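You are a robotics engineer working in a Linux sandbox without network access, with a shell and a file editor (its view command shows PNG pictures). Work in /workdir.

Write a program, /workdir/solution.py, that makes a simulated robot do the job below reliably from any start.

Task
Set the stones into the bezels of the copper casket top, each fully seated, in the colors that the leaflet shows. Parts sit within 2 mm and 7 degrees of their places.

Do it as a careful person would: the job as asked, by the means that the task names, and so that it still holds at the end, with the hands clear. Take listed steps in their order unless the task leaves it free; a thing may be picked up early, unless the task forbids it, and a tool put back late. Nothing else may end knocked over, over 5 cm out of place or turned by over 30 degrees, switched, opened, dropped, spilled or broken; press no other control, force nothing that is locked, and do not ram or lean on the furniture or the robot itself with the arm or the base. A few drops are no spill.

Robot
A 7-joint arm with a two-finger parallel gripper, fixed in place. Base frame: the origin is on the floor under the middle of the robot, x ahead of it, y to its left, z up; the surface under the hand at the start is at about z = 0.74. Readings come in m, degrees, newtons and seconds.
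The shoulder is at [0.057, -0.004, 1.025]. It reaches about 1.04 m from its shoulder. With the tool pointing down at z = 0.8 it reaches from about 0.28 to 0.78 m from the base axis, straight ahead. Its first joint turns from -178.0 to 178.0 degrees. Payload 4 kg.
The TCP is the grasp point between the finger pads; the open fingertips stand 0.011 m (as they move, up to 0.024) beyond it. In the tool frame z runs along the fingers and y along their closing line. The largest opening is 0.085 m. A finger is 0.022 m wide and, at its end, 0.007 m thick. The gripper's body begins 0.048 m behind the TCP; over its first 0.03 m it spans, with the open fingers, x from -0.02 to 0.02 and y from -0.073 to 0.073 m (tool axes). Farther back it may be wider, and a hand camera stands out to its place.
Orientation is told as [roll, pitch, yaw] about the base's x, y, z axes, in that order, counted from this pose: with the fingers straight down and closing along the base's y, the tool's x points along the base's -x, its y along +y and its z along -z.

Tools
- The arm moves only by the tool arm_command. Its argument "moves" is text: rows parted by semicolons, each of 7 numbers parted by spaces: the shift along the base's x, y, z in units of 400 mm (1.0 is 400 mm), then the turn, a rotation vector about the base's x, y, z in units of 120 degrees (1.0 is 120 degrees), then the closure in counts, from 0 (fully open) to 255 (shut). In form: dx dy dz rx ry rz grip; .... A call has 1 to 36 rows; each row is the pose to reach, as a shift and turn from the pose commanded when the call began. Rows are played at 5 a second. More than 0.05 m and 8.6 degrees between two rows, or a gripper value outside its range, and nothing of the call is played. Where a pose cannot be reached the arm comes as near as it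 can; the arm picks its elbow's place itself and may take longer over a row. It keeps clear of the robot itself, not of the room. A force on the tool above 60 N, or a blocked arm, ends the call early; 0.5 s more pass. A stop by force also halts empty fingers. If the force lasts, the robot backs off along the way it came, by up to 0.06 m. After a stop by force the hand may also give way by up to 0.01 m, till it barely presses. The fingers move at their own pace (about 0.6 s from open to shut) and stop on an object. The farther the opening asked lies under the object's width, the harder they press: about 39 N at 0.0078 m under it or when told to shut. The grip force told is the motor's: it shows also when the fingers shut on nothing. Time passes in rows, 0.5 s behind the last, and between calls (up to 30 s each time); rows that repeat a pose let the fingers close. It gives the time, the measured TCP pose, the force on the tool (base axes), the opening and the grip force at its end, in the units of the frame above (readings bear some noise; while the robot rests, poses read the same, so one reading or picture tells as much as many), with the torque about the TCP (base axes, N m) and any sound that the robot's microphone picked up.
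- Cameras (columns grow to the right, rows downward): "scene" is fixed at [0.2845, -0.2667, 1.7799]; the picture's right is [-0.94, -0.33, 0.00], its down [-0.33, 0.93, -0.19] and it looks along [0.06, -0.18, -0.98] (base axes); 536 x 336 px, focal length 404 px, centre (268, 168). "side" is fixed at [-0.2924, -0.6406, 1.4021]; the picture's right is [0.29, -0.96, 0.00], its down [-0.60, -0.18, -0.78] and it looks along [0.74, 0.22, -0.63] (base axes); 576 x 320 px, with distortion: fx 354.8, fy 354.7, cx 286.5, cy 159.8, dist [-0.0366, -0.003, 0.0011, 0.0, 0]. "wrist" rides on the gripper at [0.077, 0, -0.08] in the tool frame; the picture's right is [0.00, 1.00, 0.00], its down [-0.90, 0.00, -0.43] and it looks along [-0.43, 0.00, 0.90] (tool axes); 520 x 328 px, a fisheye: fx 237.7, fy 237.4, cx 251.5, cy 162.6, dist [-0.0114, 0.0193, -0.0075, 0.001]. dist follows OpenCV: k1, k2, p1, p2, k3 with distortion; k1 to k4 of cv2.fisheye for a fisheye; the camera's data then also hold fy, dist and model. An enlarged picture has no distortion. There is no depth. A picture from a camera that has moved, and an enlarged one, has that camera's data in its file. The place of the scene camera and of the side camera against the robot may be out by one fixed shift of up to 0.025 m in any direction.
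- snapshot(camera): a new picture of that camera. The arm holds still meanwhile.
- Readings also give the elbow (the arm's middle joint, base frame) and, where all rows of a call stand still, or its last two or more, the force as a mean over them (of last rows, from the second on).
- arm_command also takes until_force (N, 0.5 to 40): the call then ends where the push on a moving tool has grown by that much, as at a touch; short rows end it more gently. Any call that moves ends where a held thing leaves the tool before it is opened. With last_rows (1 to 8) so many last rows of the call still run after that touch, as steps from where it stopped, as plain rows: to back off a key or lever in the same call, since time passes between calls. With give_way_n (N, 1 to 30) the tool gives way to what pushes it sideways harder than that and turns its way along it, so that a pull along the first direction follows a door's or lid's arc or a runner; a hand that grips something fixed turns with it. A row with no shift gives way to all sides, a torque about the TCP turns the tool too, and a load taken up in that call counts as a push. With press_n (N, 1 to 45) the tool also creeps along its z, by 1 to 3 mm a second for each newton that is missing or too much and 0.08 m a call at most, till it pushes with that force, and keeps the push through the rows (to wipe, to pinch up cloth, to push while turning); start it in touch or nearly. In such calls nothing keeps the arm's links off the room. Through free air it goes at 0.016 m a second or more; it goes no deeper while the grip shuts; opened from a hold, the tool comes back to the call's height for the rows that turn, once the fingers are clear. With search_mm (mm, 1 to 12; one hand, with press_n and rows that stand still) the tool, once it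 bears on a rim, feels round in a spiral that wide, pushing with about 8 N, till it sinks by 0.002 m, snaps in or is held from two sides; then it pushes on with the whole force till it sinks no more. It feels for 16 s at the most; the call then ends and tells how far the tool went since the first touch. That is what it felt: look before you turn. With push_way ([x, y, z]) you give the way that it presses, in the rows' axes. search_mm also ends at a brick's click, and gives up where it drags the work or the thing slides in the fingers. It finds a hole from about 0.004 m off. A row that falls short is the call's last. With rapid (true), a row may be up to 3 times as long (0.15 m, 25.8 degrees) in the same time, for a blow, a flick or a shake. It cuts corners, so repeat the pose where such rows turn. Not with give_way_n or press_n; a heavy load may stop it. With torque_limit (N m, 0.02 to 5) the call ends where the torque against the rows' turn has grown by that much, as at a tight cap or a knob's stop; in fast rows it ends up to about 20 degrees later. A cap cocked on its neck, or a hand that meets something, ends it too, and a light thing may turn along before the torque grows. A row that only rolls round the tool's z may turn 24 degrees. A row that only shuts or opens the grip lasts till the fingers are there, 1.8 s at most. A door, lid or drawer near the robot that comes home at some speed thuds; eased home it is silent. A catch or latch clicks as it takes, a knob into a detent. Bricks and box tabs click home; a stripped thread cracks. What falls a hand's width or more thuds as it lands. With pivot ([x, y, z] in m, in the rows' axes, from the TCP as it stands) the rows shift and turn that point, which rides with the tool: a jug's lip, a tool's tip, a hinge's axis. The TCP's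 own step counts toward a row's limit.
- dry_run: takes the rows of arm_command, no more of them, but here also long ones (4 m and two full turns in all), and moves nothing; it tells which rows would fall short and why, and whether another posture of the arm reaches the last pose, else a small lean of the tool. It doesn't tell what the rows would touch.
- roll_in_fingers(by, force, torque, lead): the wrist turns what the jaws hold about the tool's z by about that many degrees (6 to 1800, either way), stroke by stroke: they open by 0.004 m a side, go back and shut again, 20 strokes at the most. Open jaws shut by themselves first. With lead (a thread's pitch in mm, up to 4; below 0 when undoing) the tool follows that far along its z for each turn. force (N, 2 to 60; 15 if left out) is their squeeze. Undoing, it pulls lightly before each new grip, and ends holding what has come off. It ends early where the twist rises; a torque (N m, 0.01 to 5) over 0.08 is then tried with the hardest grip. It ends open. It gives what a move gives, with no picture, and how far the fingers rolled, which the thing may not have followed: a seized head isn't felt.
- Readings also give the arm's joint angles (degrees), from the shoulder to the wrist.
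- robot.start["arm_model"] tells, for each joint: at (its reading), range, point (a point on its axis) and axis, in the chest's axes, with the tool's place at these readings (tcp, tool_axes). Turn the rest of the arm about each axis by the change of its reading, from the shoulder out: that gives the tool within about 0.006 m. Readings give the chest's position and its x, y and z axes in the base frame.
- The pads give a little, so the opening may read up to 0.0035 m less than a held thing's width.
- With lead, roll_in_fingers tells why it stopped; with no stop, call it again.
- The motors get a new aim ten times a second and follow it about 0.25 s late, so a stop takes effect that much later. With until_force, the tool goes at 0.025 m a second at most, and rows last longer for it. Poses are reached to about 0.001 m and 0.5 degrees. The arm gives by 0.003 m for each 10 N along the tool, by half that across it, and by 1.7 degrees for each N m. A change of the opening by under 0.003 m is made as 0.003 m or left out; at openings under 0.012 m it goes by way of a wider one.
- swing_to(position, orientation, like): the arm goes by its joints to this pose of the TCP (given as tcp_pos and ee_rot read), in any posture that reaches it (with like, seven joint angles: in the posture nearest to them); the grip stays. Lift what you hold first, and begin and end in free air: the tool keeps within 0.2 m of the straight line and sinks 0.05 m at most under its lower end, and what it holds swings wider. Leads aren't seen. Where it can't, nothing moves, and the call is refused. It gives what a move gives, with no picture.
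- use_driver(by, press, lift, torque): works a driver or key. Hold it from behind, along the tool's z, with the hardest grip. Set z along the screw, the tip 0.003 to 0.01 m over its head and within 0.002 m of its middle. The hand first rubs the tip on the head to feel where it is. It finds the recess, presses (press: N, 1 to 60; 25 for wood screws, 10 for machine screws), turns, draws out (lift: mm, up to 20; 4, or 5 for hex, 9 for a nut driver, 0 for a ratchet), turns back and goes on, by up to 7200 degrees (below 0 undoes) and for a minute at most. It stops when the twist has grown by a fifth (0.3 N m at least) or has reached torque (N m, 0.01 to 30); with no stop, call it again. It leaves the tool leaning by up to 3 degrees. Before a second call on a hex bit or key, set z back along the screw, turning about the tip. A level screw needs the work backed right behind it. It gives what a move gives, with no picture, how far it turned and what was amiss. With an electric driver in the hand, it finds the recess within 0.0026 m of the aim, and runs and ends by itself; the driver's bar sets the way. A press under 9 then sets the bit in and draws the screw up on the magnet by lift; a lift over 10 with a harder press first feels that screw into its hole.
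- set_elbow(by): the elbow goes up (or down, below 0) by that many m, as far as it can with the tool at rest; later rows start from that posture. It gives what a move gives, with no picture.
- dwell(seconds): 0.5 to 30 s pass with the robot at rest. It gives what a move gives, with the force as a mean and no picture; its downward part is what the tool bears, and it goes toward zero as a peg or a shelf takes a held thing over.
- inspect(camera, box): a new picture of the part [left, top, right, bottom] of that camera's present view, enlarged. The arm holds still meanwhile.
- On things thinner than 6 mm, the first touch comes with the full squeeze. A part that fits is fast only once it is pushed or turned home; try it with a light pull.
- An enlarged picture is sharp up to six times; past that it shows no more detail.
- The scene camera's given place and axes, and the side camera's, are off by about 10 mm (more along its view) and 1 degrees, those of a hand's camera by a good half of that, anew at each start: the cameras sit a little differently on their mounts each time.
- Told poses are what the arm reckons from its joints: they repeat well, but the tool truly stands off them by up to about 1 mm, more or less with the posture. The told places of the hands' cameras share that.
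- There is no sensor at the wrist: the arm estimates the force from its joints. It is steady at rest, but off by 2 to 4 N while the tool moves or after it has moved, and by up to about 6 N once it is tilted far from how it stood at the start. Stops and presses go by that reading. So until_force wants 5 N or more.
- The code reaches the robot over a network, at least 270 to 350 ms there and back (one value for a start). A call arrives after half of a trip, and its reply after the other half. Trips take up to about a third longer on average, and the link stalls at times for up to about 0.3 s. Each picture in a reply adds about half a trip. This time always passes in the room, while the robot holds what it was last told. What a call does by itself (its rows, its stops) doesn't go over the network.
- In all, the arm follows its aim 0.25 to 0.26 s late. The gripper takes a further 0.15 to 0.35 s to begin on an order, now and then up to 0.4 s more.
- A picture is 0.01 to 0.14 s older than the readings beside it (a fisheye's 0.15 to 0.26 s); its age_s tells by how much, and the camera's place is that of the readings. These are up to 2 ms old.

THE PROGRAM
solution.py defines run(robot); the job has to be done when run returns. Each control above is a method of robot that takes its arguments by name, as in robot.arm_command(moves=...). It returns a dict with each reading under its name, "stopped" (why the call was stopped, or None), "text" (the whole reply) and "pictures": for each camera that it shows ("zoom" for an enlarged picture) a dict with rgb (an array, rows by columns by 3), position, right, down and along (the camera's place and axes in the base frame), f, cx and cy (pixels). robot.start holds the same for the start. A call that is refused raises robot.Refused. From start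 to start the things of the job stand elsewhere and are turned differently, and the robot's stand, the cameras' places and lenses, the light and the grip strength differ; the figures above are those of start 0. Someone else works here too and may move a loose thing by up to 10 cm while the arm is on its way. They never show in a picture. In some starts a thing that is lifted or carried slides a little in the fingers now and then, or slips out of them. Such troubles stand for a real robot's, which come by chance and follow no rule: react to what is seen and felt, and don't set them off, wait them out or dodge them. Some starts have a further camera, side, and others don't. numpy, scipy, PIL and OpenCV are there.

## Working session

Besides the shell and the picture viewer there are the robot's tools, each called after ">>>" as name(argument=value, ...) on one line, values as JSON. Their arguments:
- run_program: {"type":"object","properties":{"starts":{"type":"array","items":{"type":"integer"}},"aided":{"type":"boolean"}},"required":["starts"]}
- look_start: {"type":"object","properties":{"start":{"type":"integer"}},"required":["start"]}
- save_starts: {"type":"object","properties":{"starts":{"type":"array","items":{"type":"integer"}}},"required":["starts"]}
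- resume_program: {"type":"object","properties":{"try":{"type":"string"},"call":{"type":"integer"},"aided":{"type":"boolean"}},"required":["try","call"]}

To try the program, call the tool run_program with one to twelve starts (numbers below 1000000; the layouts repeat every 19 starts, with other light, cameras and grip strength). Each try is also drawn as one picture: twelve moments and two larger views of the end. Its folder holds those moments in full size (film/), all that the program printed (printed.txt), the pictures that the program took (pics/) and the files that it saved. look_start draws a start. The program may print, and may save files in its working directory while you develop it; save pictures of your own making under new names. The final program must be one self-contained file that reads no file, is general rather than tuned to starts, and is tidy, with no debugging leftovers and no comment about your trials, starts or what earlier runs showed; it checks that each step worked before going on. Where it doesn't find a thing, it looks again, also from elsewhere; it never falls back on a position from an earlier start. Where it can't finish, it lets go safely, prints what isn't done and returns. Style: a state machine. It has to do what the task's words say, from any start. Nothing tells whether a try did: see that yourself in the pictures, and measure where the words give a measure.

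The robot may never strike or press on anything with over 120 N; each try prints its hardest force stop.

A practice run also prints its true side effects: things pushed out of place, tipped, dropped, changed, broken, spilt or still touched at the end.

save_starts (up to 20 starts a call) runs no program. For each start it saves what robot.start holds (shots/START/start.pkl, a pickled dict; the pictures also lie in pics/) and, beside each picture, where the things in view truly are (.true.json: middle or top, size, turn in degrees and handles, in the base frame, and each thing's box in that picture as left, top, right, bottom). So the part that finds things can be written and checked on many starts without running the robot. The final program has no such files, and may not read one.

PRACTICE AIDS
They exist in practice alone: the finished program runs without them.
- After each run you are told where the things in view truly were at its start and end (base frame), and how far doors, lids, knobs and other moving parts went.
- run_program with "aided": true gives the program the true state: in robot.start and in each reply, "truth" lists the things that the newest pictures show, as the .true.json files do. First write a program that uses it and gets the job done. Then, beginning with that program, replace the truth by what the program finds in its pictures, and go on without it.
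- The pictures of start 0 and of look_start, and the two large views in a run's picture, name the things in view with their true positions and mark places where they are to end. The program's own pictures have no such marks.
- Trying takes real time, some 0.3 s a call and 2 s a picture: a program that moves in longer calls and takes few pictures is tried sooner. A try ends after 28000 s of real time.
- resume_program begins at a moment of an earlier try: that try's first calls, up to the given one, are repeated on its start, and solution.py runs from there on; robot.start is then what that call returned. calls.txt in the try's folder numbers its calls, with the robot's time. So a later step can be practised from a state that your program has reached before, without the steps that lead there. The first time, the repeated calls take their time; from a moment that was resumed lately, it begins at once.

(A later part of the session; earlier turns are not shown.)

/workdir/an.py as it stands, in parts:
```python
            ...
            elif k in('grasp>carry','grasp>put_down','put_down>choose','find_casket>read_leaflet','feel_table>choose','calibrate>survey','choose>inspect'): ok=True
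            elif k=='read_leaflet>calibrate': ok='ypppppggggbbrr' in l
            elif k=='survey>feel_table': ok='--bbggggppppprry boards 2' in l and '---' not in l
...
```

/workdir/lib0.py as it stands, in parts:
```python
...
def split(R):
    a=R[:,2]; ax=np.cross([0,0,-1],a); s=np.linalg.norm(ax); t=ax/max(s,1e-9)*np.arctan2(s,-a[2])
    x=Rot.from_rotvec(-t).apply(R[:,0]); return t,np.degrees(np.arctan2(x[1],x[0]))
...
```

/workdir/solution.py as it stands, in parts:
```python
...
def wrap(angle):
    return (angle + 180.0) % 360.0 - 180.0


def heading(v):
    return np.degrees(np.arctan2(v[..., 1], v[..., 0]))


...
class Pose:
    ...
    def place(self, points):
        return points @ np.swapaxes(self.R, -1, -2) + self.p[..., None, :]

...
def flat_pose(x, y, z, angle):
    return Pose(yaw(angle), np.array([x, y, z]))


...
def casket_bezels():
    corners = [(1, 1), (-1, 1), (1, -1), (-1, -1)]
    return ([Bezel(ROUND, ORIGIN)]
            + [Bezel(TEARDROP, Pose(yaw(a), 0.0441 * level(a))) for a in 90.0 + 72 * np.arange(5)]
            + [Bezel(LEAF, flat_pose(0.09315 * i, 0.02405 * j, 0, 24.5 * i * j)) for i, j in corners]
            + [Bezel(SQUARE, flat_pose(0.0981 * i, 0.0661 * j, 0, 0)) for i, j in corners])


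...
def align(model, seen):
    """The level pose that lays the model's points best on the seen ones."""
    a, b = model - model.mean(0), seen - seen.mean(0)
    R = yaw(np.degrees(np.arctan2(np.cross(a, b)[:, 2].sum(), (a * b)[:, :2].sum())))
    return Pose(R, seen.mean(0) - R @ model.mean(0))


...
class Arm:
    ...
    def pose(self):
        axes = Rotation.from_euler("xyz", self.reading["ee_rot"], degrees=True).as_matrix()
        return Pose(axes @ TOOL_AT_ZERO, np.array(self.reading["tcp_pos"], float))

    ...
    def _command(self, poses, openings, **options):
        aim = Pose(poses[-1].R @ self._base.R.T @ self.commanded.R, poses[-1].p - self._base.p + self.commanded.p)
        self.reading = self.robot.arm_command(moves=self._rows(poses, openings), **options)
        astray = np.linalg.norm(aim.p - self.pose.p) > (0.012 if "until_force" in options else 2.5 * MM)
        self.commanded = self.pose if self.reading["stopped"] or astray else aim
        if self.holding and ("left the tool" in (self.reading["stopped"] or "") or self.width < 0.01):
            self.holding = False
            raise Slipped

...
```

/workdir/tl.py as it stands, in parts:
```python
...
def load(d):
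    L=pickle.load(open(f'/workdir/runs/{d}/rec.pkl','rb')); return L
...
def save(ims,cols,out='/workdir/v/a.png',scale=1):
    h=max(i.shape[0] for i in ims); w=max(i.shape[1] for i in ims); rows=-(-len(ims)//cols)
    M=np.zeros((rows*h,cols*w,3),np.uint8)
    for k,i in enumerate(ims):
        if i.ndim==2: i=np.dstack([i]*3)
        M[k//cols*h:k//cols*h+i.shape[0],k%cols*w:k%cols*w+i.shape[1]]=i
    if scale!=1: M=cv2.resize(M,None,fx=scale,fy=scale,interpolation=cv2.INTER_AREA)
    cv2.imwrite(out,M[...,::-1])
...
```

View /workdir/runs/021_start203/film.png

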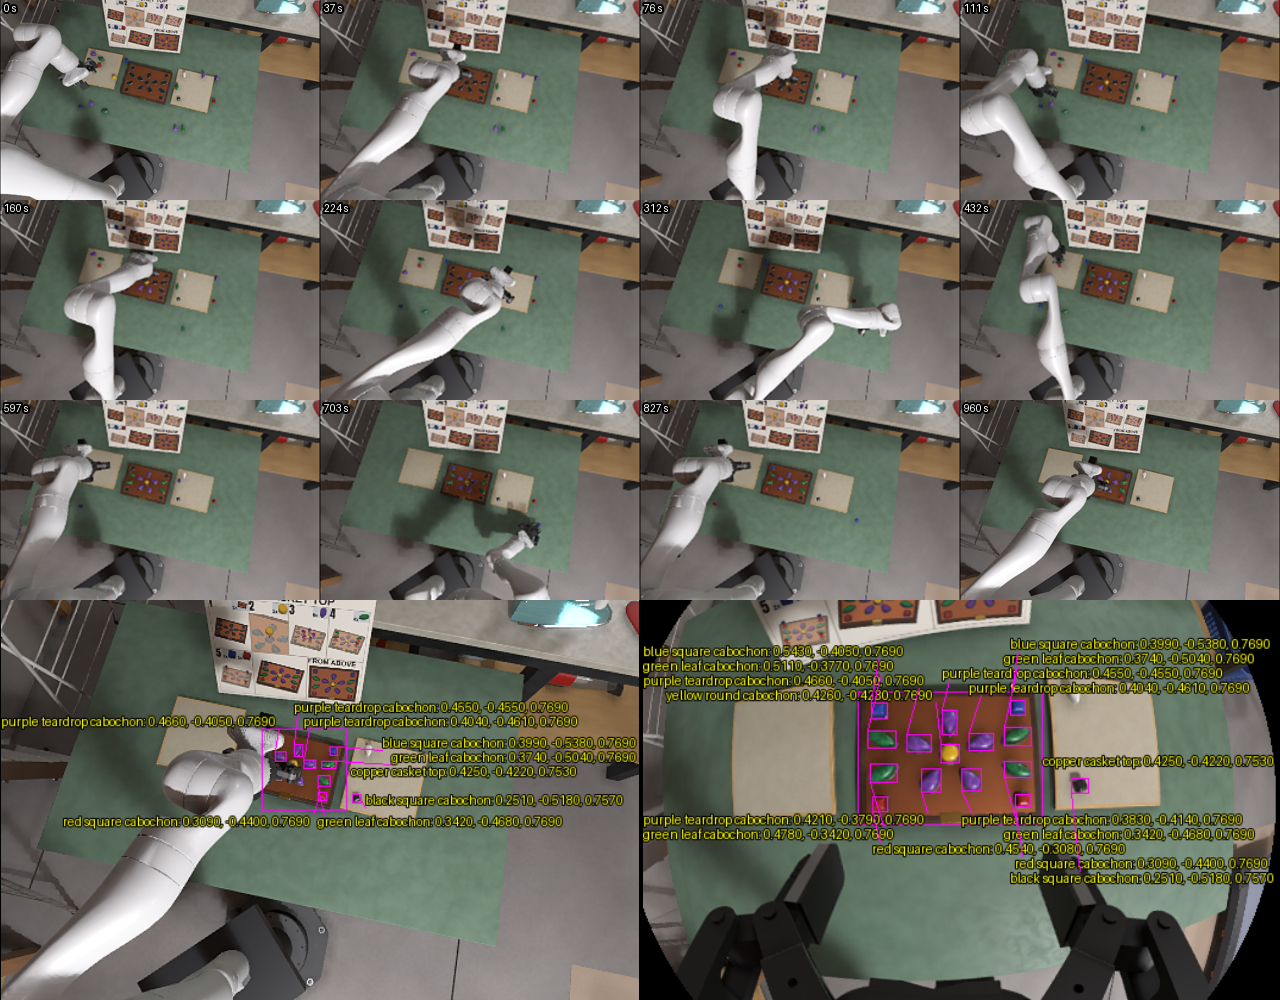

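>>> run_program(starts=[210,211,212,213,214,215,216,217,218], aided=false)

```text
start 210: the program ran to its end; ended at 563 s after 335 calls; force stops 0; side effects: none; picture: runs/022_start210/film.png
truly, at the start (base frame, m): copper casket top middle [0.314, -0.496, 0.753], turned -48.0 degrees; yellow round cabochon middle [0.551, -0.331, 0.757], turned -113.0 degrees; purple teardrop cabochon middle [0.574, -0.259, 0.757], turned -93.0 degrees; purple teardrop cabochon middle [0.2, -0.664, 0.757], turned -49.0 degrees; purple teardrop cabochon middle [0.343, -0.193, 0.748], turned -128.0 degrees; purple teardrop cabochon middle [0.169, -0.776, 0.757], turned -87.0 degrees; purple teardrop cabochon middle [0.05, -0.539, 0.748], turned -143.0 degrees; green leaf cabochon middle [0.033, -0.685, 0.757], turned -68.0 degrees; green leaf cabochon middle [0.423, -0.315, 0.757], turned -144.0 degrees; green leaf cabochon middle [0.632, -0.347, 0.757], turned 97.0 degrees; green leaf cabochon middle [0.086, -0.785, 0.757], turned -44.0 degrees; red square cabochon middle [0.585, -0.402, 0.757], turned -112.0 degrees; blue square cabochon middle [0.312, -0.264, 0.748], turned -109.0 degrees; red square cabochon middle [0.215, -0.758, 0.757], turned 168.0 degrees; blue square cabochon middle [0.477, -0.365, 0.757], turned 45.0 degrees; black square cabochon middle [0.149, -0.614, 0.757], turned -23.0 degrees
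truly, at the end (base frame, m): copper casket top middle [0.314, -0.496, 0.753], turned -48.0 degrees; yellow round cabochon middle [0.315, -0.496, 0.769], turned -155.0 degrees; purple teardrop cabochon middle [0.272, -0.5, 0.769], turned -174.0 degrees; purple teardrop cabochon middle [0.353, -0.518, 0.769], turned -29.0 degrees; purple teardrop cabochon middle [0.298, -0.455, 0.769], turned 114.0 degrees; purple teardrop cabochon middle [0.348, -0.466, 0.769], turned 42.0 degrees; purple teardrop cabochon middle [0.306, -0.538, 0.769], turned -102.0 degrees; green leaf cabochon middle [0.359, -0.581, 0.769], turned -73.0 degrees; green leaf cabochon middle [0.271, -0.411, 0.769], turned 107.0 degrees; green leaf cabochon middle [0.235, -0.443, 0.769], turned 157.0 degrees; green leaf cabochon middle [0.395, -0.549, 0.769], turned -23.0 degrees; red square cabochon middle [0.2, -0.467, 0.769], turned -138.0 degrees; blue square cabochon middle [0.299, -0.378, 0.769], turned -139.0 degrees; red square cabochon middle [0.331, -0.613, 0.769], turned 132.0 degrees; blue square cabochon middle [0.43, -0.525, 0.769], turned 42.0 degrees; black square cabochon middle [0.149, -0.614, 0.757], turned -23.0 degrees

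start 211: the program ran to its end; ended at 666 s after 377 calls; force stops 0; side effects: none; picture: runs/022_start211/film.png
truly, at the start (base frame, m): copper casket top middle [0.343, -0.473, 0.753], turned -132.0 degrees; yellow round cabochon middle [0.601, -0.383, 0.757], turned -53.0 degrees; purple teardrop cabochon middle [0.613, -0.246, 0.757], turned 17.0 degrees; purple teardrop cabochon middle [0.24, -0.751, 0.757], turned 4.0 degrees; purple teardrop cabochon middle [0.429, -0.298, 0.757], turned 10.0 degrees; purple teardrop cabochon middle [0.12, -0.716, 0.757], turned 33.0 degrees; purple teardrop cabochon middle [0.093, -0.474, 0.748], turned 68.0 degrees; green leaf cabochon middle [0.047, -0.644, 0.749], turned 30.0 degrees; green leaf cabochon middle [0.41, -0.143, 0.748], turned 139.0 degrees; green leaf cabochon middle [0.512, -0.336, 0.757], turned 7.0 degrees; green leaf cabochon middle [0.21, -0.702, 0.757], turned -100.0 degrees; red square cabochon middle [0.56, -0.305, 0.757], turned 163.0 degrees; blue square cabochon middle [0.356, -0.241, 0.748], turned -26.0 degrees; red square cabochon middle [0.135, -0.773, 0.757], turned 72.0 degrees; blue square cabochon middle [0.571, -0.45, 0.757], turned 157.0 degrees
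truly, at the end (base frame, m): copper casket top middle [0.344, -0.474, 0.753], turned -133.0 degrees; yellow round cabochon middle [0.345, -0.475, 0.769], turned -131.0 degrees; purple teardrop cabochon middle [0.383, -0.453, 0.769], turned 29.0 degrees; purple teardrop cabochon middle [0.336, -0.432, 0.769], turned 102.0 degrees; purple teardrop cabochon middle [0.377, -0.504, 0.769], turned -42.0 degrees; purple teardrop cabochon middle [0.326, -0.514, 0.769], turned -115.0 degrees; purple teardrop cabochon middle [0.301, -0.47, 0.769], turned 173.0 degrees; green leaf cabochon middle [0.264, -0.527, 0.769], turned -156.0 degrees; green leaf cabochon middle [0.425, -0.422, 0.769], turned -157.0 degrees; green leaf cabochon middle [0.3, -0.56, 0.769], turned -108.0 degrees; green leaf cabochon middle [0.39, -0.39, 0.769], turned -107.0 degrees; red square cabochon middle [0.23, -0.502, 0.769], turned -133.0 degrees; blue square cabochon middle [0.46, -0.447, 0.769], turned 48.0 degrees; red square cabochon middle [0.362, -0.358, 0.769], turned 137.0 degrees; blue square cabochon middle [0.327, -0.591, 0.769], turned -132.0 degrees; black square cabochon middle [0.177, -0.593, 0.757], turned -23.0 degrees

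start 212: the program ran to its end; ended at 811 s after 453 calls; force stops 0; side effects: none; picture: runs/022_start212/film.png
truly, at the start (base frame, m): copper casket top middle [0.421, -0.487, 0.753], turned -135.0 degrees; yellow round cabochon middle [0.547, -0.337, 0.753], turned 100.0 degrees; purple teardrop cabochon middle [0.666, -0.369, 0.757], turned -104.0 degrees; purple teardrop cabochon middle [0.328, -0.642, 0.757], turned -127.0 degrees; purple teardrop cabochon middle [0.492, -0.221, 0.748], turned -175.0 degrees; purple teardrop cabochon middle [0.235, -0.625, 0.757], turned 129.0 degrees; purple teardrop cabochon middle [0.144, -0.517, 0.748], turned -114.0 degrees; green leaf cabochon middle [0.123, -0.716, 0.754], turned 11.0 degrees; green leaf cabochon middle [0.559, -0.093, 0.748], turned -17.0 degrees; green leaf cabochon middle [0.642, -0.214, 0.757], turned -21.0 degrees; green leaf cabochon middle [0.23, -0.718, 0.757], turned 180.0 degrees; red square cabochon middle [0.754, -0.32, 0.757], turned -49.0 degrees; blue square cabochon middle [0.52, -0.128, 0.748], turned -163.0 degrees; red square cabochon middle [0.191, -0.758, 0.757], turned -111.0 degrees; blue square cabochon middle [0.603, -0.29, 0.757], turned 173.0 degrees; black square cabochon middle [0.256, -0.595, 0.757], turned -26.0 degrees
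truly, at the end (base frame, m): copper casket top middle [0.421, -0.487, 0.753], turned -135.0 degrees; yellow round cabochon middle [0.422, -0.488, 0.769], turned -121.0 degrees; purple teardrop cabochon middle [0.378, -0.481, 0.769], turned 170.0 degrees; purple teardrop cabochon middle [0.453, -0.52, 0.769], turned -45.0 degrees; purple teardrop cabochon middle [0.461, -0.469, 0.769], turned 27.0 degrees; purple teardrop cabochon middle [0.415, -0.445, 0.769], turned 100.0 degrees; purple teardrop cabochon middle [0.402, -0.527, 0.769], turned -118.0 degrees; green leaf cabochon middle [0.339, -0.537, 0.769], turned -159.0 degrees; green leaf cabochon middle [0.471, -0.406, 0.769], turned -109.0 degrees; green leaf cabochon middle [0.372, -0.571, 0.769], turned -109.0 degrees; green leaf cabochon middle [0.505, -0.44, 0.769], turned -161.0 degrees; red square cabochon middle [0.306, -0.51, 0.769], turned -136.0 degrees; blue square cabochon middle [0.399, -0.604, 0.769], turned -136.0 degrees; red square cabochon middle [0.445, -0.373, 0.769], turned -45.0 degrees; blue square cabochon middle [0.538, -0.467, 0.769], turned -135.0 degrees; black square cabochon middle [0.256, -0.595, 0.757], turned -26.0 degrees

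start 213: the program ran to its end; ended at 611 s after 349 calls; force stops 0; side effects: none; picture: runs/022_start213/film.png
truly, at the start (base frame, m): copper casket top middle [0.482, -0.397, 0.753], turned -135.0 degrees; yellow round cabochon middle [0.691, -0.195, 0.757], turned -111.0 degrees; purple teardrop cabochon middle [0.752, -0.137, 0.757], turned -106.0 degrees; purple teardrop cabochon middle [0.342, -0.59, 0.757], turned 41.0 degrees; purple teardrop cabochon middle [0.543, -0.037, 0.748], turned -14.0 degrees; purple teardrop cabochon middle [0.312, -0.705, 0.757], turned -30.0 degrees; purple teardrop cabochon middle [0.163, -0.462, 0.748], turned 26.0 degrees; green leaf cabochon middle [0.198, -0.414, 0.748], turned -158.0 degrees; green leaf cabochon middle [0.51, -0.138, 0.748], turned 39.0 degrees; green leaf cabochon middle [0.803, -0.238, 0.757], turned -118.0 degrees; green leaf cabochon middle [0.267, -0.675, 0.757], turned 138.0 degrees; red square cabochon middle [0.77, -0.198, 0.757], turned -56.0 degrees; blue square cabochon middle [0.629, -0.168, 0.757], turned -148.0 degrees; red square cabochon middle [0.403, -0.53, 0.749], turned 69.0 degrees; blue square cabochon middle [0.701, -0.349, 0.757], turned -86.0 degrees; cabochon board middle [0.71, -0.221, 0.744], turned -133.0 degrees
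truly, at the end (base frame, m): copper casket top middle [0.482, -0.397, 0.753], turned -135.0 degrees; yellow round cabochon middle [0.483, -0.398, 0.769], turned 159.0 degrees; purple teardrop cabochon middle [0.44, -0.391, 0.769], turned 171.0 degrees; purple teardrop cabochon middle [0.514, -0.429, 0.769], turned -44.0 degrees; purple teardrop cabochon middle [0.463, -0.437, 0.769], turned -117.0 degrees; purple teardrop cabochon middle [0.523, -0.378, 0.769], turned 28.0 degrees; purple teardrop cabochon middle [0.476, -0.354, 0.769], turned 100.0 degrees; green leaf cabochon middle [0.566, -0.349, 0.769], turned -159.0 degrees; green leaf cabochon middle [0.435, -0.481, 0.769], turned -110.0 degrees; green leaf cabochon middle [0.532, -0.315, 0.769], turned -109.0 degrees; green leaf cabochon middle [0.401, -0.447, 0.769], turned -159.0 degrees; red square cabochon middle [0.505, -0.282, 0.769], turned -134.0 degrees; blue square cabochon middle [0.599, -0.375, 0.769], turned -134.0 degrees; red square cabochon middle [0.367, -0.421, 0.769], turned 136.0 degrees; blue square cabochon middle [0.461, -0.514, 0.769], turned 136.0 degrees; black square cabochon middle [0.319, -0.523, 0.757], turned -23.0 degrees

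start 214: the program ran to its end; ended at 848 s after 489 calls; force stops 0; side effects: none; picture: runs/022_start214/film.png
truly, at the start (base frame, m): copper casket top middle [0.436, -0.422, 0.753], turned -135.0 degrees; yellow round cabochon middle [0.668, -0.24, 0.757], turned -22.0 degrees; purple teardrop cabochon middle [0.527, -0.281, 0.757], turned 16.0 degrees; purple teardrop cabochon middle [0.324, -0.665, 0.757], turned 168.0 degrees; purple teardrop cabochon middle [0.381, -0.114, 0.748], turned 15.0 degrees; purple teardrop cabochon middle [0.238, -0.656, 0.757], turned -177.0 degrees; purple teardrop cabochon middle [0.075, -0.55, 0.748], turned 37.0 degrees; green leaf cabochon middle [0.206, -0.565, 0.757], turned 156.0 degrees; green leaf cabochon middle [0.559, -0.152, 0.755], turned -80.0 degrees; green leaf cabochon middle [0.608, -0.214, 0.757], turned -92.0 degrees; green leaf cabochon middle [0.311, -0.5, 0.749], turned -57.0 degrees; red square cabochon middle [0.732, -0.209, 0.757], turned -19.0 degrees; blue square cabochon middle [0.473, -0.112, 0.748], turned 12.0 degrees; red square cabochon middle [0.155, -0.698, 0.749], turned 137.0 degrees; blue square cabochon middle [0.679, -0.312, 0.757], turned 106.0 degrees; cabochon board middle [0.634, -0.238, 0.744], turned -135.0 degrees
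truly, at the end (base frame, m): copper casket top middle [0.436, -0.422, 0.753], turned -135.0 degrees; yellow round cabochon middle [0.437, -0.423, 0.769], turned -69.0 degrees; purple teardrop cabochon middle [0.468, -0.455, 0.769], turned -44.0 degrees; purple teardrop cabochon middle [0.43, -0.38, 0.769], turned 99.0 degrees; purple teardrop cabochon middle [0.394, -0.416, 0.769], turned 171.0 degrees; purple teardrop cabochon middle [0.417, -0.463, 0.769], turned -117.0 degrees; purple teardrop cabochon middle [0.477, -0.403, 0.769], turned 26.0 degrees; green leaf cabochon middle [0.388, -0.506, 0.769], turned 71.0 degrees; green leaf cabochon middle [0.52, -0.375, 0.769], turned 21.0 degrees; green leaf cabochon middle [0.486, -0.341, 0.769], turned -109.0 degrees; green leaf cabochon middle [0.355, -0.472, 0.769], turned 21.0 degrees; red square cabochon middle [0.321, -0.446, 0.769], turned -45.0 degrees; blue square cabochon middle [0.553, -0.401, 0.769], turned -45.0 degrees; red square cabochon middle [0.46, -0.307, 0.769], turned -135.0 degrees; blue square cabochon middle [0.414, -0.539, 0.769], turned 135.0 degrees; black square cabochon middle [0.248, -0.523, 0.757], turned -23.0 degrees

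start 215: the program ran to its end; ended at 593 s after 330 calls; force stops 0; side effects: none; picture: runs/022_start215/film.png
truly, at the start (base frame, m): copper casket top middle [0.377, -0.427, 0.753], turned -132.0 degrees; yellow round cabochon middle [0.63, -0.357, 0.757], turned 61.0 degrees; purple teardrop cabochon middle [0.616, -0.207, 0.757], turned -162.0 degrees; purple teardrop cabochon middle [0.294, -0.72, 0.757], turned 91.0 degrees; purple teardrop cabochon middle [0.513, -0.131, 0.748], turned 17.0 degrees; purple teardrop cabochon middle [0.231, -0.69, 0.757], turned -48.0 degrees; purple teardrop cabochon middle [0.165, -0.574, 0.757], turned 64.0 degrees; green leaf cabochon middle [-0.02, -0.505, 0.748], turned -162.0 degrees; green leaf cabochon middle [0.44, -0.052, 0.748], turned -30.0 degrees; green leaf cabochon middle [0.563, -0.324, 0.757], turned -50.0 degrees; green leaf cabochon middle [0.277, -0.585, 0.757], turned 115.0 degrees; red square cabochon middle [0.711, -0.213, 0.749], turned -137.0 degrees; blue square cabochon middle [0.473, -0.214, 0.748], turned -29.0 degrees; red square cabochon middle [0.268, -0.67, 0.757], turned -177.0 degrees; blue square cabochon middle [0.52, -0.271, 0.757], turned 18.0 degrees; black square cabochon middle [0.213, -0.558, 0.757], turned -23.0 degrees
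truly, at the end (base frame, m): copper casket top middle [0.377, -0.427, 0.753], turned -132.0 degrees; yellow round cabochon middle [0.378, -0.428, 0.769], turned -41.0 degrees; purple teardrop cabochon middle [0.416, -0.405, 0.769], turned 31.0 degrees; purple teardrop cabochon middle [0.334, -0.423, 0.769], turned 175.0 degrees; purple teardrop cabochon middle [0.411, -0.457, 0.769], turned -41.0 degrees; purple teardrop cabochon middle [0.36, -0.468, 0.769], turned -113.0 degrees; purple teardrop cabochon middle [0.368, -0.385, 0.769], turned 103.0 degrees; green leaf cabochon middle [0.298, -0.481, 0.769], turned 24.0 degrees; green leaf cabochon middle [0.421, -0.343, 0.769], turned -107.0 degrees; green leaf cabochon middle [0.334, -0.514, 0.769], turned -108.0 degrees; green leaf cabochon middle [0.457, -0.374, 0.769], turned -156.0 degrees; red square cabochon middle [0.263, -0.458, 0.769], turned -132.0 degrees; blue square cabochon middle [0.492, -0.398, 0.769], turned -42.0 degrees; red square cabochon middle [0.393, -0.311, 0.769], turned -42.0 degrees; blue square cabochon middle [0.362, -0.545, 0.769], turned -42.0 degrees; black square cabochon middle [0.213, -0.558, 0.757], turned -23.0 degrees

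start 216: the program ran to its end; ended at 581 s after 339 calls; force stops 0; side effects: none; picture: runs/022_start216/film.png
truly, at the start (base frame, m): copper casket top middle [0.611, -0.155, 0.753], turned -91.0 degrees; yellow round cabochon middle [0.66, 0.214, 0.757], turned 38.0 degrees; purple teardrop cabochon middle [0.724, 0.177, 0.757], turned -102.0 degrees; purple teardrop cabochon middle [0.607, -0.484, 0.757], turned 164.0 degrees; purple teardrop cabochon middle [0.471, 0.156, 0.748], turned -96.0 degrees; purple teardrop cabochon middle [0.662, -0.488, 0.757], turned -104.0 degrees; purple teardrop cabochon middle [0.364, -0.439, 0.748], turned -78.0 degrees; green leaf cabochon middle [0.457, -0.485, 0.748], turned 75.0 degrees; green leaf cabochon middle [0.488, 0.04, 0.748], turned 24.0 degrees; green leaf cabochon middle [0.573, 0.074, 0.757], turned 169.0 degrees; green leaf cabochon middle [0.631, -0.417, 0.757], turned -6.0 degrees; red square cabochon middle [0.614, 0.231, 0.757], turned -36.0 degrees; blue square cabochon middle [0.389, 0.101, 0.748], turned 68.0 degrees; red square cabochon middle [0.555, -0.509, 0.757], turned -43.0 degrees; blue square cabochon middle [0.643, 0.088, 0.757], turned 30.0 degrees; cabochon board middle [0.617, 0.13, 0.744], turned -90.0 degrees
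truly, at the end (base frame, m): copper casket top middle [0.611, -0.155, 0.753], turned -91.0 degrees; yellow round cabochon middle [0.612, -0.155, 0.769], turned -6.0 degrees; purple teardrop cabochon middle [0.627, -0.113, 0.769], turned 71.0 degrees; purple teardrop cabochon middle [0.577, -0.128, 0.769], turned 143.0 degrees; purple teardrop cabochon middle [0.576, -0.18, 0.769], turned -144.0 degrees; purple teardrop cabochon middle [0.656, -0.155, 0.769], turned 0.0 degrees; purple teardrop cabochon middle [0.625, -0.197, 0.769], turned -73.0 degrees; green leaf cabochon middle [0.59, -0.062, 0.769], turned 114.0 degrees; green leaf cabochon middle [0.587, -0.247, 0.769], turned 65.0 degrees; green leaf cabochon middle [0.638, -0.062, 0.769], turned -116.0 degrees; green leaf cabochon middle [0.634, -0.248, 0.769], turned -65.0 degrees; red square cabochon middle [0.545, -0.252, 0.769], turned -1.0 degrees; blue square cabochon middle [0.677, -0.254, 0.769], turned 89.0 degrees; red square cabochon middle [0.548, -0.056, 0.769], turned -2.0 degrees; blue square cabochon middle [0.68, -0.057, 0.769], turned 89.0 degrees; black square cabochon middle [0.545, -0.344, 0.757], turned 22.0 degrees

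start 217: the program ran to its end; ended at 757 s after 426 calls; force stops 0; side effects: none; picture: runs/022_start217/film.png
truly, at the start (base frame, m): copper casket top middle [0.43, -0.397, 0.753], turned 140.0 degrees; yellow round cabochon middle [0.704, -0.318, 0.757], turned 74.0 degrees; purple teardrop cabochon middle [0.582, -0.226, 0.757], turned -18.0 degrees; purple teardrop cabochon middle [0.202, -0.66, 0.757], turned 122.0 degrees; purple teardrop cabochon middle [0.557, -0.177, 0.757], turned 20.0 degrees; purple teardrop cabochon middle [0.23, -0.614, 0.757], turned 41.0 degrees; purple teardrop cabochon middle [0.124, -0.428, 0.748], turned -162.0 degrees; green leaf cabochon middle [0.116, -0.549, 0.748], turned -54.0 degrees; green leaf cabochon middle [0.372, -0.103, 0.748], turned 88.0 degrees; green leaf cabochon middle [0.658, -0.232, 0.757], turned -40.0 degrees; green leaf cabochon middle [0.305, -0.518, 0.756], turned -118.0 degrees; red square cabochon middle [0.534, -0.307, 0.749], turned -143.0 degrees; blue square cabochon middle [0.511, -0.059, 0.748], turned 32.0 degrees; red square cabochon middle [0.313, -0.653, 0.757], turned 92.0 degrees; blue square cabochon middle [0.592, -0.365, 0.748], turned -128.0 degrees; black square cabochon middle [0.248, -0.523, 0.757], turned -23.0 degrees
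truly, at the end (base frame, m): copper casket top middle [0.43, -0.398, 0.753], turned 140.0 degrees; yellow round cabochon middle [0.429, -0.399, 0.769], turned 33.0 degrees; purple teardrop cabochon middle [0.452, -0.436, 0.769], turned -57.0 degrees; purple teardrop cabochon middle [0.401, -0.433, 0.769], turned -130.0 degrees; purple teardrop cabochon middle [0.472, -0.388, 0.769], turned 13.0 degrees; purple teardrop cabochon middle [0.388, -0.382, 0.769], turned 159.0 degrees; purple teardrop cabochon middle [0.432, -0.355, 0.769], turned 88.0 degrees; green leaf cabochon middle [0.343, -0.358, 0.769], turned -14.0 degrees; green leaf cabochon middle [0.516, -0.44, 0.769], turned 165.0 degrees; green leaf cabochon middle [0.373, -0.321, 0.769], turned -63.0 degrees; green leaf cabochon middle [0.485, -0.477, 0.769], turned -63.0 degrees; red square cabochon middle [0.396, -0.285, 0.769], turned -39.0 degrees; blue square cabochon middle [0.461, -0.512, 0.769], turned -130.0 degrees; red square cabochon middle [0.547, -0.411, 0.769], turned 141.0 degrees; blue square cabochon middle [0.311, -0.387, 0.769], turned -40.0 degrees; black square cabochon middle [0.248, -0.523, 0.757], turned -23.0 degrees

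start 218: the program ran to its end; ended at 535 s after 310 calls; force stops 0; side effects: none; picture: runs/022_start218/film.png
truly, at the start (base frame, m): copper casket top middle [0.589, -0.083, 0.753], turned -89.0 degrees; yellow round cabochon middle [0.668, 0.284, 0.757], turned 179.0 degrees; purple teardrop cabochon middle [0.612, 0.265, 0.757], turned 134.0 degrees; purple teardrop cabochon middle [0.718, -0.339, 0.757], turned 141.0 degrees; purple teardrop cabochon middle [0.426, 0.111, 0.748], turned -140.0 degrees; purple teardrop cabochon middle [0.58, -0.267, 0.757], turned -95.0 degrees; purple teardrop cabochon middle [0.334, -0.455, 0.748], turned 101.0 degrees; green leaf cabochon middle [0.39, -0.34, 0.748], turned -162.0 degrees; green leaf cabochon middle [0.548, 0.082, 0.757], turned 27.0 degrees; green leaf cabochon middle [0.63, 0.193, 0.757], turned 132.0 degrees; green leaf cabochon middle [0.629, -0.266, 0.757], turned 152.0 degrees; red square cabochon middle [0.564, 0.131, 0.757], turned -167.0 degrees; blue square cabochon middle [0.532, 0.17, 0.757], turned 140.0 degrees; red square cabochon middle [0.656, -0.428, 0.757], turned -98.0 degrees; blue square cabochon middle [0.586, 0.224, 0.757], turned 0.0 degrees; black square cabochon middle [0.543, -0.276, 0.757], turned 18.0 degrees
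truly, at the end (base frame, m): copper casket top middle [0.589, -0.083, 0.753], turned -89.0 degrees; yellow round cabochon middle [0.59, -0.083, 0.769], turned 113.0 degrees; purple teardrop cabochon middle [0.605, -0.125, 0.769], turned -71.0 degrees; purple teardrop cabochon middle [0.554, -0.058, 0.769], turned 145.0 degrees; purple teardrop cabochon middle [0.555, -0.11, 0.769], turned -143.0 degrees; purple teardrop cabochon middle [0.635, -0.083, 0.769], turned 2.0 degrees; purple teardrop cabochon middle [0.603, -0.041, 0.769], turned 74.0 degrees; green leaf cabochon middle [0.568, -0.177, 0.769], turned -113.0 degrees; green leaf cabochon middle [0.616, -0.176, 0.769], turned -63.0 degrees; green leaf cabochon middle [0.565, 0.009, 0.769], turned 117.0 degrees; green leaf cabochon middle [0.613, 0.01, 0.769], turned -113.0 degrees; red square cabochon middle [0.526, -0.183, 0.769], turned 90.0 degrees; blue square cabochon middle [0.655, 0.016, 0.769], turned -180.0 degrees; red square cabochon middle [0.523, 0.013, 0.769], turned -89.0 degrees; blue square cabochon middle [0.659, -0.18, 0.769], turned 1.0 degrees; black square cabochon middle [0.543, -0.276, 0.757], turned 18.0 degrees
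```

```bash
cd /workdir; ls runs/021_start200/pics | head -8; ls runs/021_start200/pics | wc -l; grep -c inspect runs/021_start200/calls.txt; f=$(ls runs/021_start200/pics/*.json | head -5 | tail -1); cat $f | tr -d ' \n' | cut -c1-400
```

```text
000_scene.json
000_scene.png
000_side.json
000_side.png
000_wrist.json
000_wrist.png
002_zoom.json
002_zoom.png
286
140
{"position":[0.4012,-0.4367,1.1602],"right":[-0.7883,-0.6153,-0.0033],"down":[-0.6153,0.7883,0.0099],"along":[-0.0034,0.0099,-1.0],"f":367.7,"cx":257.3,"cy":260.2,"age_s":0.204}
```

```bash
cd /workdir; cat > chk.py <<'EOF'
exec(open('tl.py').read())
# casket x y yaw; then yellow, 5 purple, 4 green, red, blue, red, blue (x y yaw), copied from the tool's report
D={200:"398 -451 40;397 -451 35;400 -495 -86;440 -461 -14;369 -417 130;356 -467 -158;420 -413 58;310 -491 -165;341 -529 -114;484 -409 -165;453 -372 -115;364 -564 129;280 -462 -51;515 -439 -141;430 -337 -50",
201:"606 -149 -87;607 -149 10;618 -106 75;570 -125 147;623 -190 -69;573 -177 -140;651 -146 4;588 -243 -111;636 -240 118;626 -54 -111;578 -57 -62;547 -250 3;679 -243 3;536 -55 93;668 -47 -177",
202:"354 -493 -130;355 -494 36;393 -471 32;345 -452 105;389 -523 -40;339 -535 -112;312 -491 175;277 -550 25;434 -439 25;313 -581 -106;398 -408 74;369 -377 -130;469 -463 140;242 -526 140;342 -612 -130",
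203:"425 -422 -137;426 -423 112;404 -461 -120;466 -405 25;383 -414 169;455 -455 -47;421 -379 97;511 -377 -162;342 -468 -162;478 -342 -112;374 -504 -113;454 -308 -48;543 -405 132;309 -440 -48;399 -538 -139",
204:"442 -352 -136;443 -353 -44;482 -333 27;474 -384 -45;399 -345 170;423 -392 -118;436 -309 98;527 -305 -160;492 -271 70;360 -400 -160;393 -435 -111;467 -237 -136;419 -468 44;327 -374 -46;559 -332 44",
205:"438 -438 -130;439 -439 42;477 -415 31;423 -479 -112;429 -396 105;395 -436 177;473 -467 -39;399 -526 -105;362 -495 -153;517 -382 -155;480 -352 -104;326 -472 50;428 -556 -130;451 -321 -129;553 -405 -40",
206:"376 -392 132;375 -393 -93;384 -350 78;418 -389 6;337 -371 150;342 -423 -138;393 -433 -66;295 -340 -23;419 -478 -73;455 -446 156;331 -308 -73;489 -422 -47;260 -364 132;359 -276 42;391 -510 42",
207:"403 -367 -135;404 -368 -172;397 -324 99;443 -349 27;434 -399 -44;384 -407 -117;360 -361 171;453 -286 -109;354 -451 70;487 -320 -160;321 -416 -160;287 -390 45;519 -347 -45;427 -253 135;380 -484 135",
208:"597 -76 -93;598 -76 96;610 -119 -76;642 -78 -3;562 -100 -146;563 -48 141;614 -35 69;570 -168 63;618 -171 -67;579 18 -67;627 16 63;528 -171 -3;660 -177 87;537 25 -94;669 18 -93",
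209:"391 -376 -129;393 -377 101;430 -353 32;349 -375 177;381 -334 105;377 -418 -111;427 -405 -38;353 -464 76;432 -290 -103;316 -434 27;470 -319 27;279 -412 141;506 -342 141;403 -259 52;382 -495 -129",
210:"314 -496 -48;315 -496 -155;272 -500 -174;353 -518 -29;298 -455 114;348 -466 42;306 -538 -102;359 -581 -73;271 -411 107;235 -443 157;395 -549 -23;200 -467 -138;299 -378 -139;331 -613 132;430 -525 42",
211:"344 -474 -133;345 -475 -131;383 -453 29;336 -432 102;377 -504 -42;326 -514 -115;301 -470 173;264 -527 -156;425 -422 -157;300 -560 -108;390 -390 -107;230 -502 -133;460 -447 48;362 -358 137;327 -591 -132",
212:"421 -487 -135;422 -488 -121;378 -481 170;453 -520 -45;461 -469 27;415 -445 100;402 -527 -118;339 -537 -159;471 -406 -109;372 -571 -109;505 -440 -161;306 -510 -136;399 -604 -136;445 -373 -45;538 -467 -135",
213:"482 -397 -135;483 -398 159;440 -391 171;514 -429 -44;463 -437 -117;523 -378 28;476 -354 100;566 -349 -159;435 -481 -110;532 -315 -109;401 -447 -159;505 -282 -134;599 -375 -134;367 -421 136;461 -514 136",
214:"436 -422 -135;437 -423 -69;468 -455 -44;430 -380 99;394 -416 171;417 -463 -117;477 -403 26;388 -506 71;520 -375 21;486 -341 -109;355 -472 21;321 -446 -45;553 -401 -45;460 -307 -135;414 -539 135",
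215:"377 -427 -132;378 -428 -41;416 -405 31;334 -423 175;411 -457 -41;360 -468 -113;368 -385 103;298 -481 24;421 -343 -107;334 -514 -108;457 -374 -156;263 -458 -132;492 -398 -42;393 -311 -42;362 -545 -42",
216:"611 -155 -91;612 -155 -6;627 -113 71;577 -128 143;576 -180 -144;656 -155 0;625 -197 -73;590 -62 114;587 -247 65;638 -62 -116;634 -248 -65;545 -252 -1;677 -254 89;548 -56 -2;680 -57 89",
217:"430 -398 140;429 -399 33;452 -436 -57;401 -433 -130;472 -388 13;388 -382 159;432 -355 88;343 -358 -14;516 -440 165;373 -321 -63;485 -477 -63;396 -285 -39;461 -512 -130;547 -411 141;311 -387 -40",
218:"589 -83 -89;590 -83 113;605 -125 -71;554 -58 145;555 -110 -143;635 -83 2;603 -41 74;568 -177 -113;616 -176 -63;565 9 117;613 10 -113;526 -183 90;655 16 -180;523 13 -89;659 -180 1"}
B=casket_bezels(); want='ypppppggggbbrr'; M=np.array([b.pose.p for b in B]); ims=[]
for s,t in D.items():
    A=np.array([r.split() for r in t.split(';')],float); P=np.c_[A[1:,:2]/1000,np.zeros(14)]; C=flat_pose(*A[0,:2]/1000,0,A[0,2])
    k=np.linalg.norm(C.place(M)[None]-P[:,None],axis=2).argmin(1); F=align(M[k],P)
    ok=len(set(k))==14 and ''.join(want[i] for i in k)=='ypppppggggrbrb'
    ang=max(min(abs(wrap(a-heading((F@B[i].pose).R[:,0])-u)) for u in B[i].shape.turns) for a,i in zip(A[2:,2],k[1:]))
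    d=glob.glob(f'runs/02[12]_start{s}')[0]; L=[l.split() for l in open(d+'/calls.txt') if l[0].isdigit()]
    J={int(f.split('/')[-1].split('_')[0]):f for f in glob.glob(d+'/pics/*_zoom.json')}; z={n:json.load(open(f))['position'][2] for n,f in J.items()}
    ns=sorted(z); ev=[]
    for a,b in zip(ns,ns[1:]):
        if b>45 and z[b]>1.12 and z[a]<1.12: ev.append((b,sum(l[-1]=='arm_command' for l in L if a<int(l[0])<b)))
    print(s,'colours',ok,'off %.1f mm %.1f deg'%(1000*np.linalg.norm(F.place(M[k])-P,axis=1).max(),ang),'printed',repr(open(d+'/printed.txt').read()),'resurveys(call,moves before)',ev)
    rd=lambda n:cv2.resize(np.uint8(255*(cv2.imread(J[n].replace('.json','.png'))[...,::-1]/255.)**.7),(200,200),interpolation=cv2.INTER_AREA)
    fs={n:json.load(open(J[n]))['f'] for n in ns[:8]}; lf=max(fs,key=fs.get); ims+= [rd(lf),rd(ns[-2])]
save(ims,8)
EOF
python3 chk.py; md5sum solution.py final_021.py
```

```text
200 colours True off 0.8 mm 1.7 deg printed '' resurveys(call,moves before) [(82, 3), (237, 2), (441, 3)]
201 colours True off 0.6 mm 0.8 deg printed '' resurveys(call,moves before) [(140, 0)]
202 colours True off 0.7 mm 1.5 deg printed '' resurveys(call,moves before) []
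203 colours True off 1.0 mm 1.6 deg printed '' resurveys(call,moves before) [(161, 6), (326, 4), (394, 7), (480, 3), (532, 6)]
204 colours True off 1.0 mm 1.2 deg printed '' resurveys(call,moves before) [(201, 0)]
205 colours True off 0.7 mm 1.4 deg printed '' resurveys(call,moves before) [(162, 1)]
206 colours True off 0.8 mm 1.1 deg printed '' resurveys(call,moves before) [(230, 4), (338, 0)]
207 colours True off 1.0 mm 2.0 deg printed '' resurveys(call,moves before) [(46, 1), (223, 3), (289, 6), (304, 0)]
208 colours True off 1.1 mm 1.3 deg printed '' resurveys(call,moves before) [(229, 1)]
209 colours True off 0.8 mm 1.4 deg printed '' resurveys(call,moves before) [(251, 3), (275, 4)]
210 colours True off 0.8 mm 1.2 deg printed '' resurveys(call,moves before) []
211 colours True off 0.9 mm 1.0 deg printed '' resurveys(call,moves before) []
212 colours True off 0.7 mm 1.9 deg printed '' resurveys(call,moves before) [(174, 0), (246, 1)]
213 colours True off 0.6 mm 1.3 deg printed '' resurveys(call,moves before) []
214 colours True off 0.8 mm 1.6 deg printed '' resurveys(call,moves before) [(222, 5), (259, 1), (302, 5)]
215 colours True off 0.9 mm 1.0 deg printed '' resurveys(call,moves before) [(199, 3)]
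216 colours True off 0.9 mm 1.4 deg printed '' resurveys(call,moves before) []
217 colours True off 1.0 mm 1.9 deg printed '' resurveys(call,moves before) []
218 colours True off 0.7 mm 1.5 deg printed '' resurveys(call,moves before) []
6b6ad707e5a7f4892eb557420ccb0258  solution.py
6b6ad707e5a7f4892eb557420ccb0258  final_021.py
```

View /workdir/v/a.png

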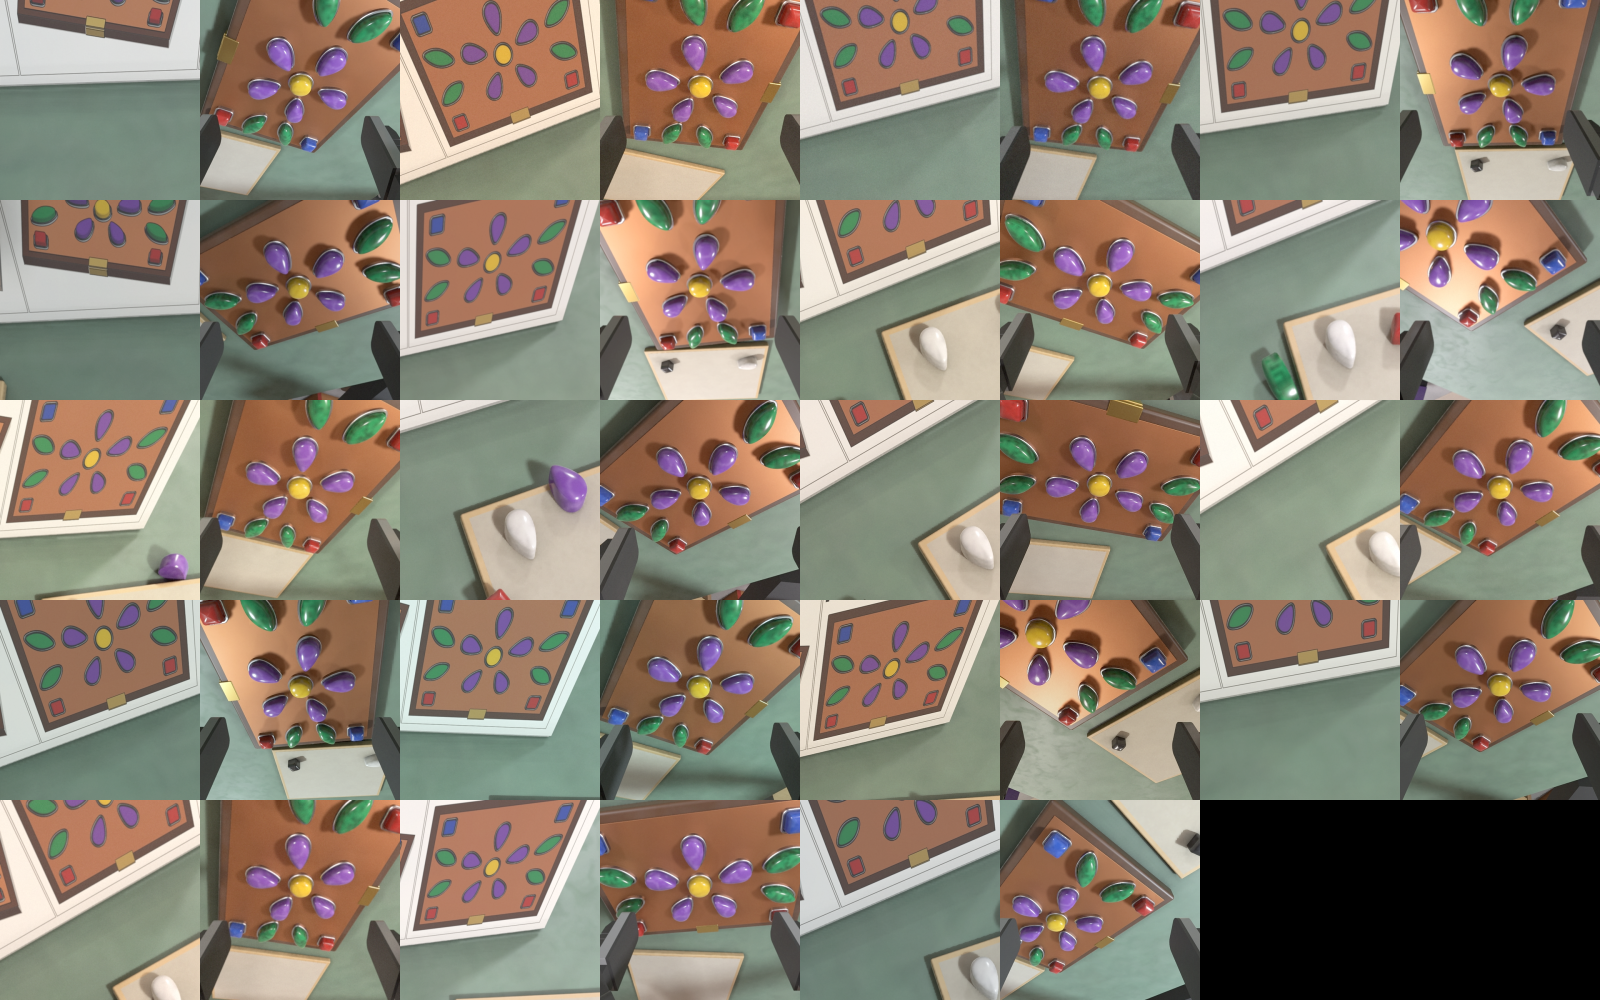

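```bash
cd /workdir && md5sum solution.py final_021.py && python3 -m py_compile solution.py && echo compiled && wc -l solution.py && grep -nE "open\(|np\.load|pickle|imread|imwrite|truth|\.save" solution.py; grep -nE "^(import|from) " solution.py
```

```text
6b6ad707e5a7f4892eb557420ccb0258  solution.py
6b6ad707e5a7f4892eb557420ccb0258  final_021.py
compiled
2002 solution.py
5:from dataclasses import dataclass, replace
6:from functools import cached_property, lru_cache
7:from itertools import chain, combinations, product, repeat
9:import cv2
10:import numpy as np
11:from scipy.optimize import least_squares
12:from scipy.spatial.transform import Rotation
```

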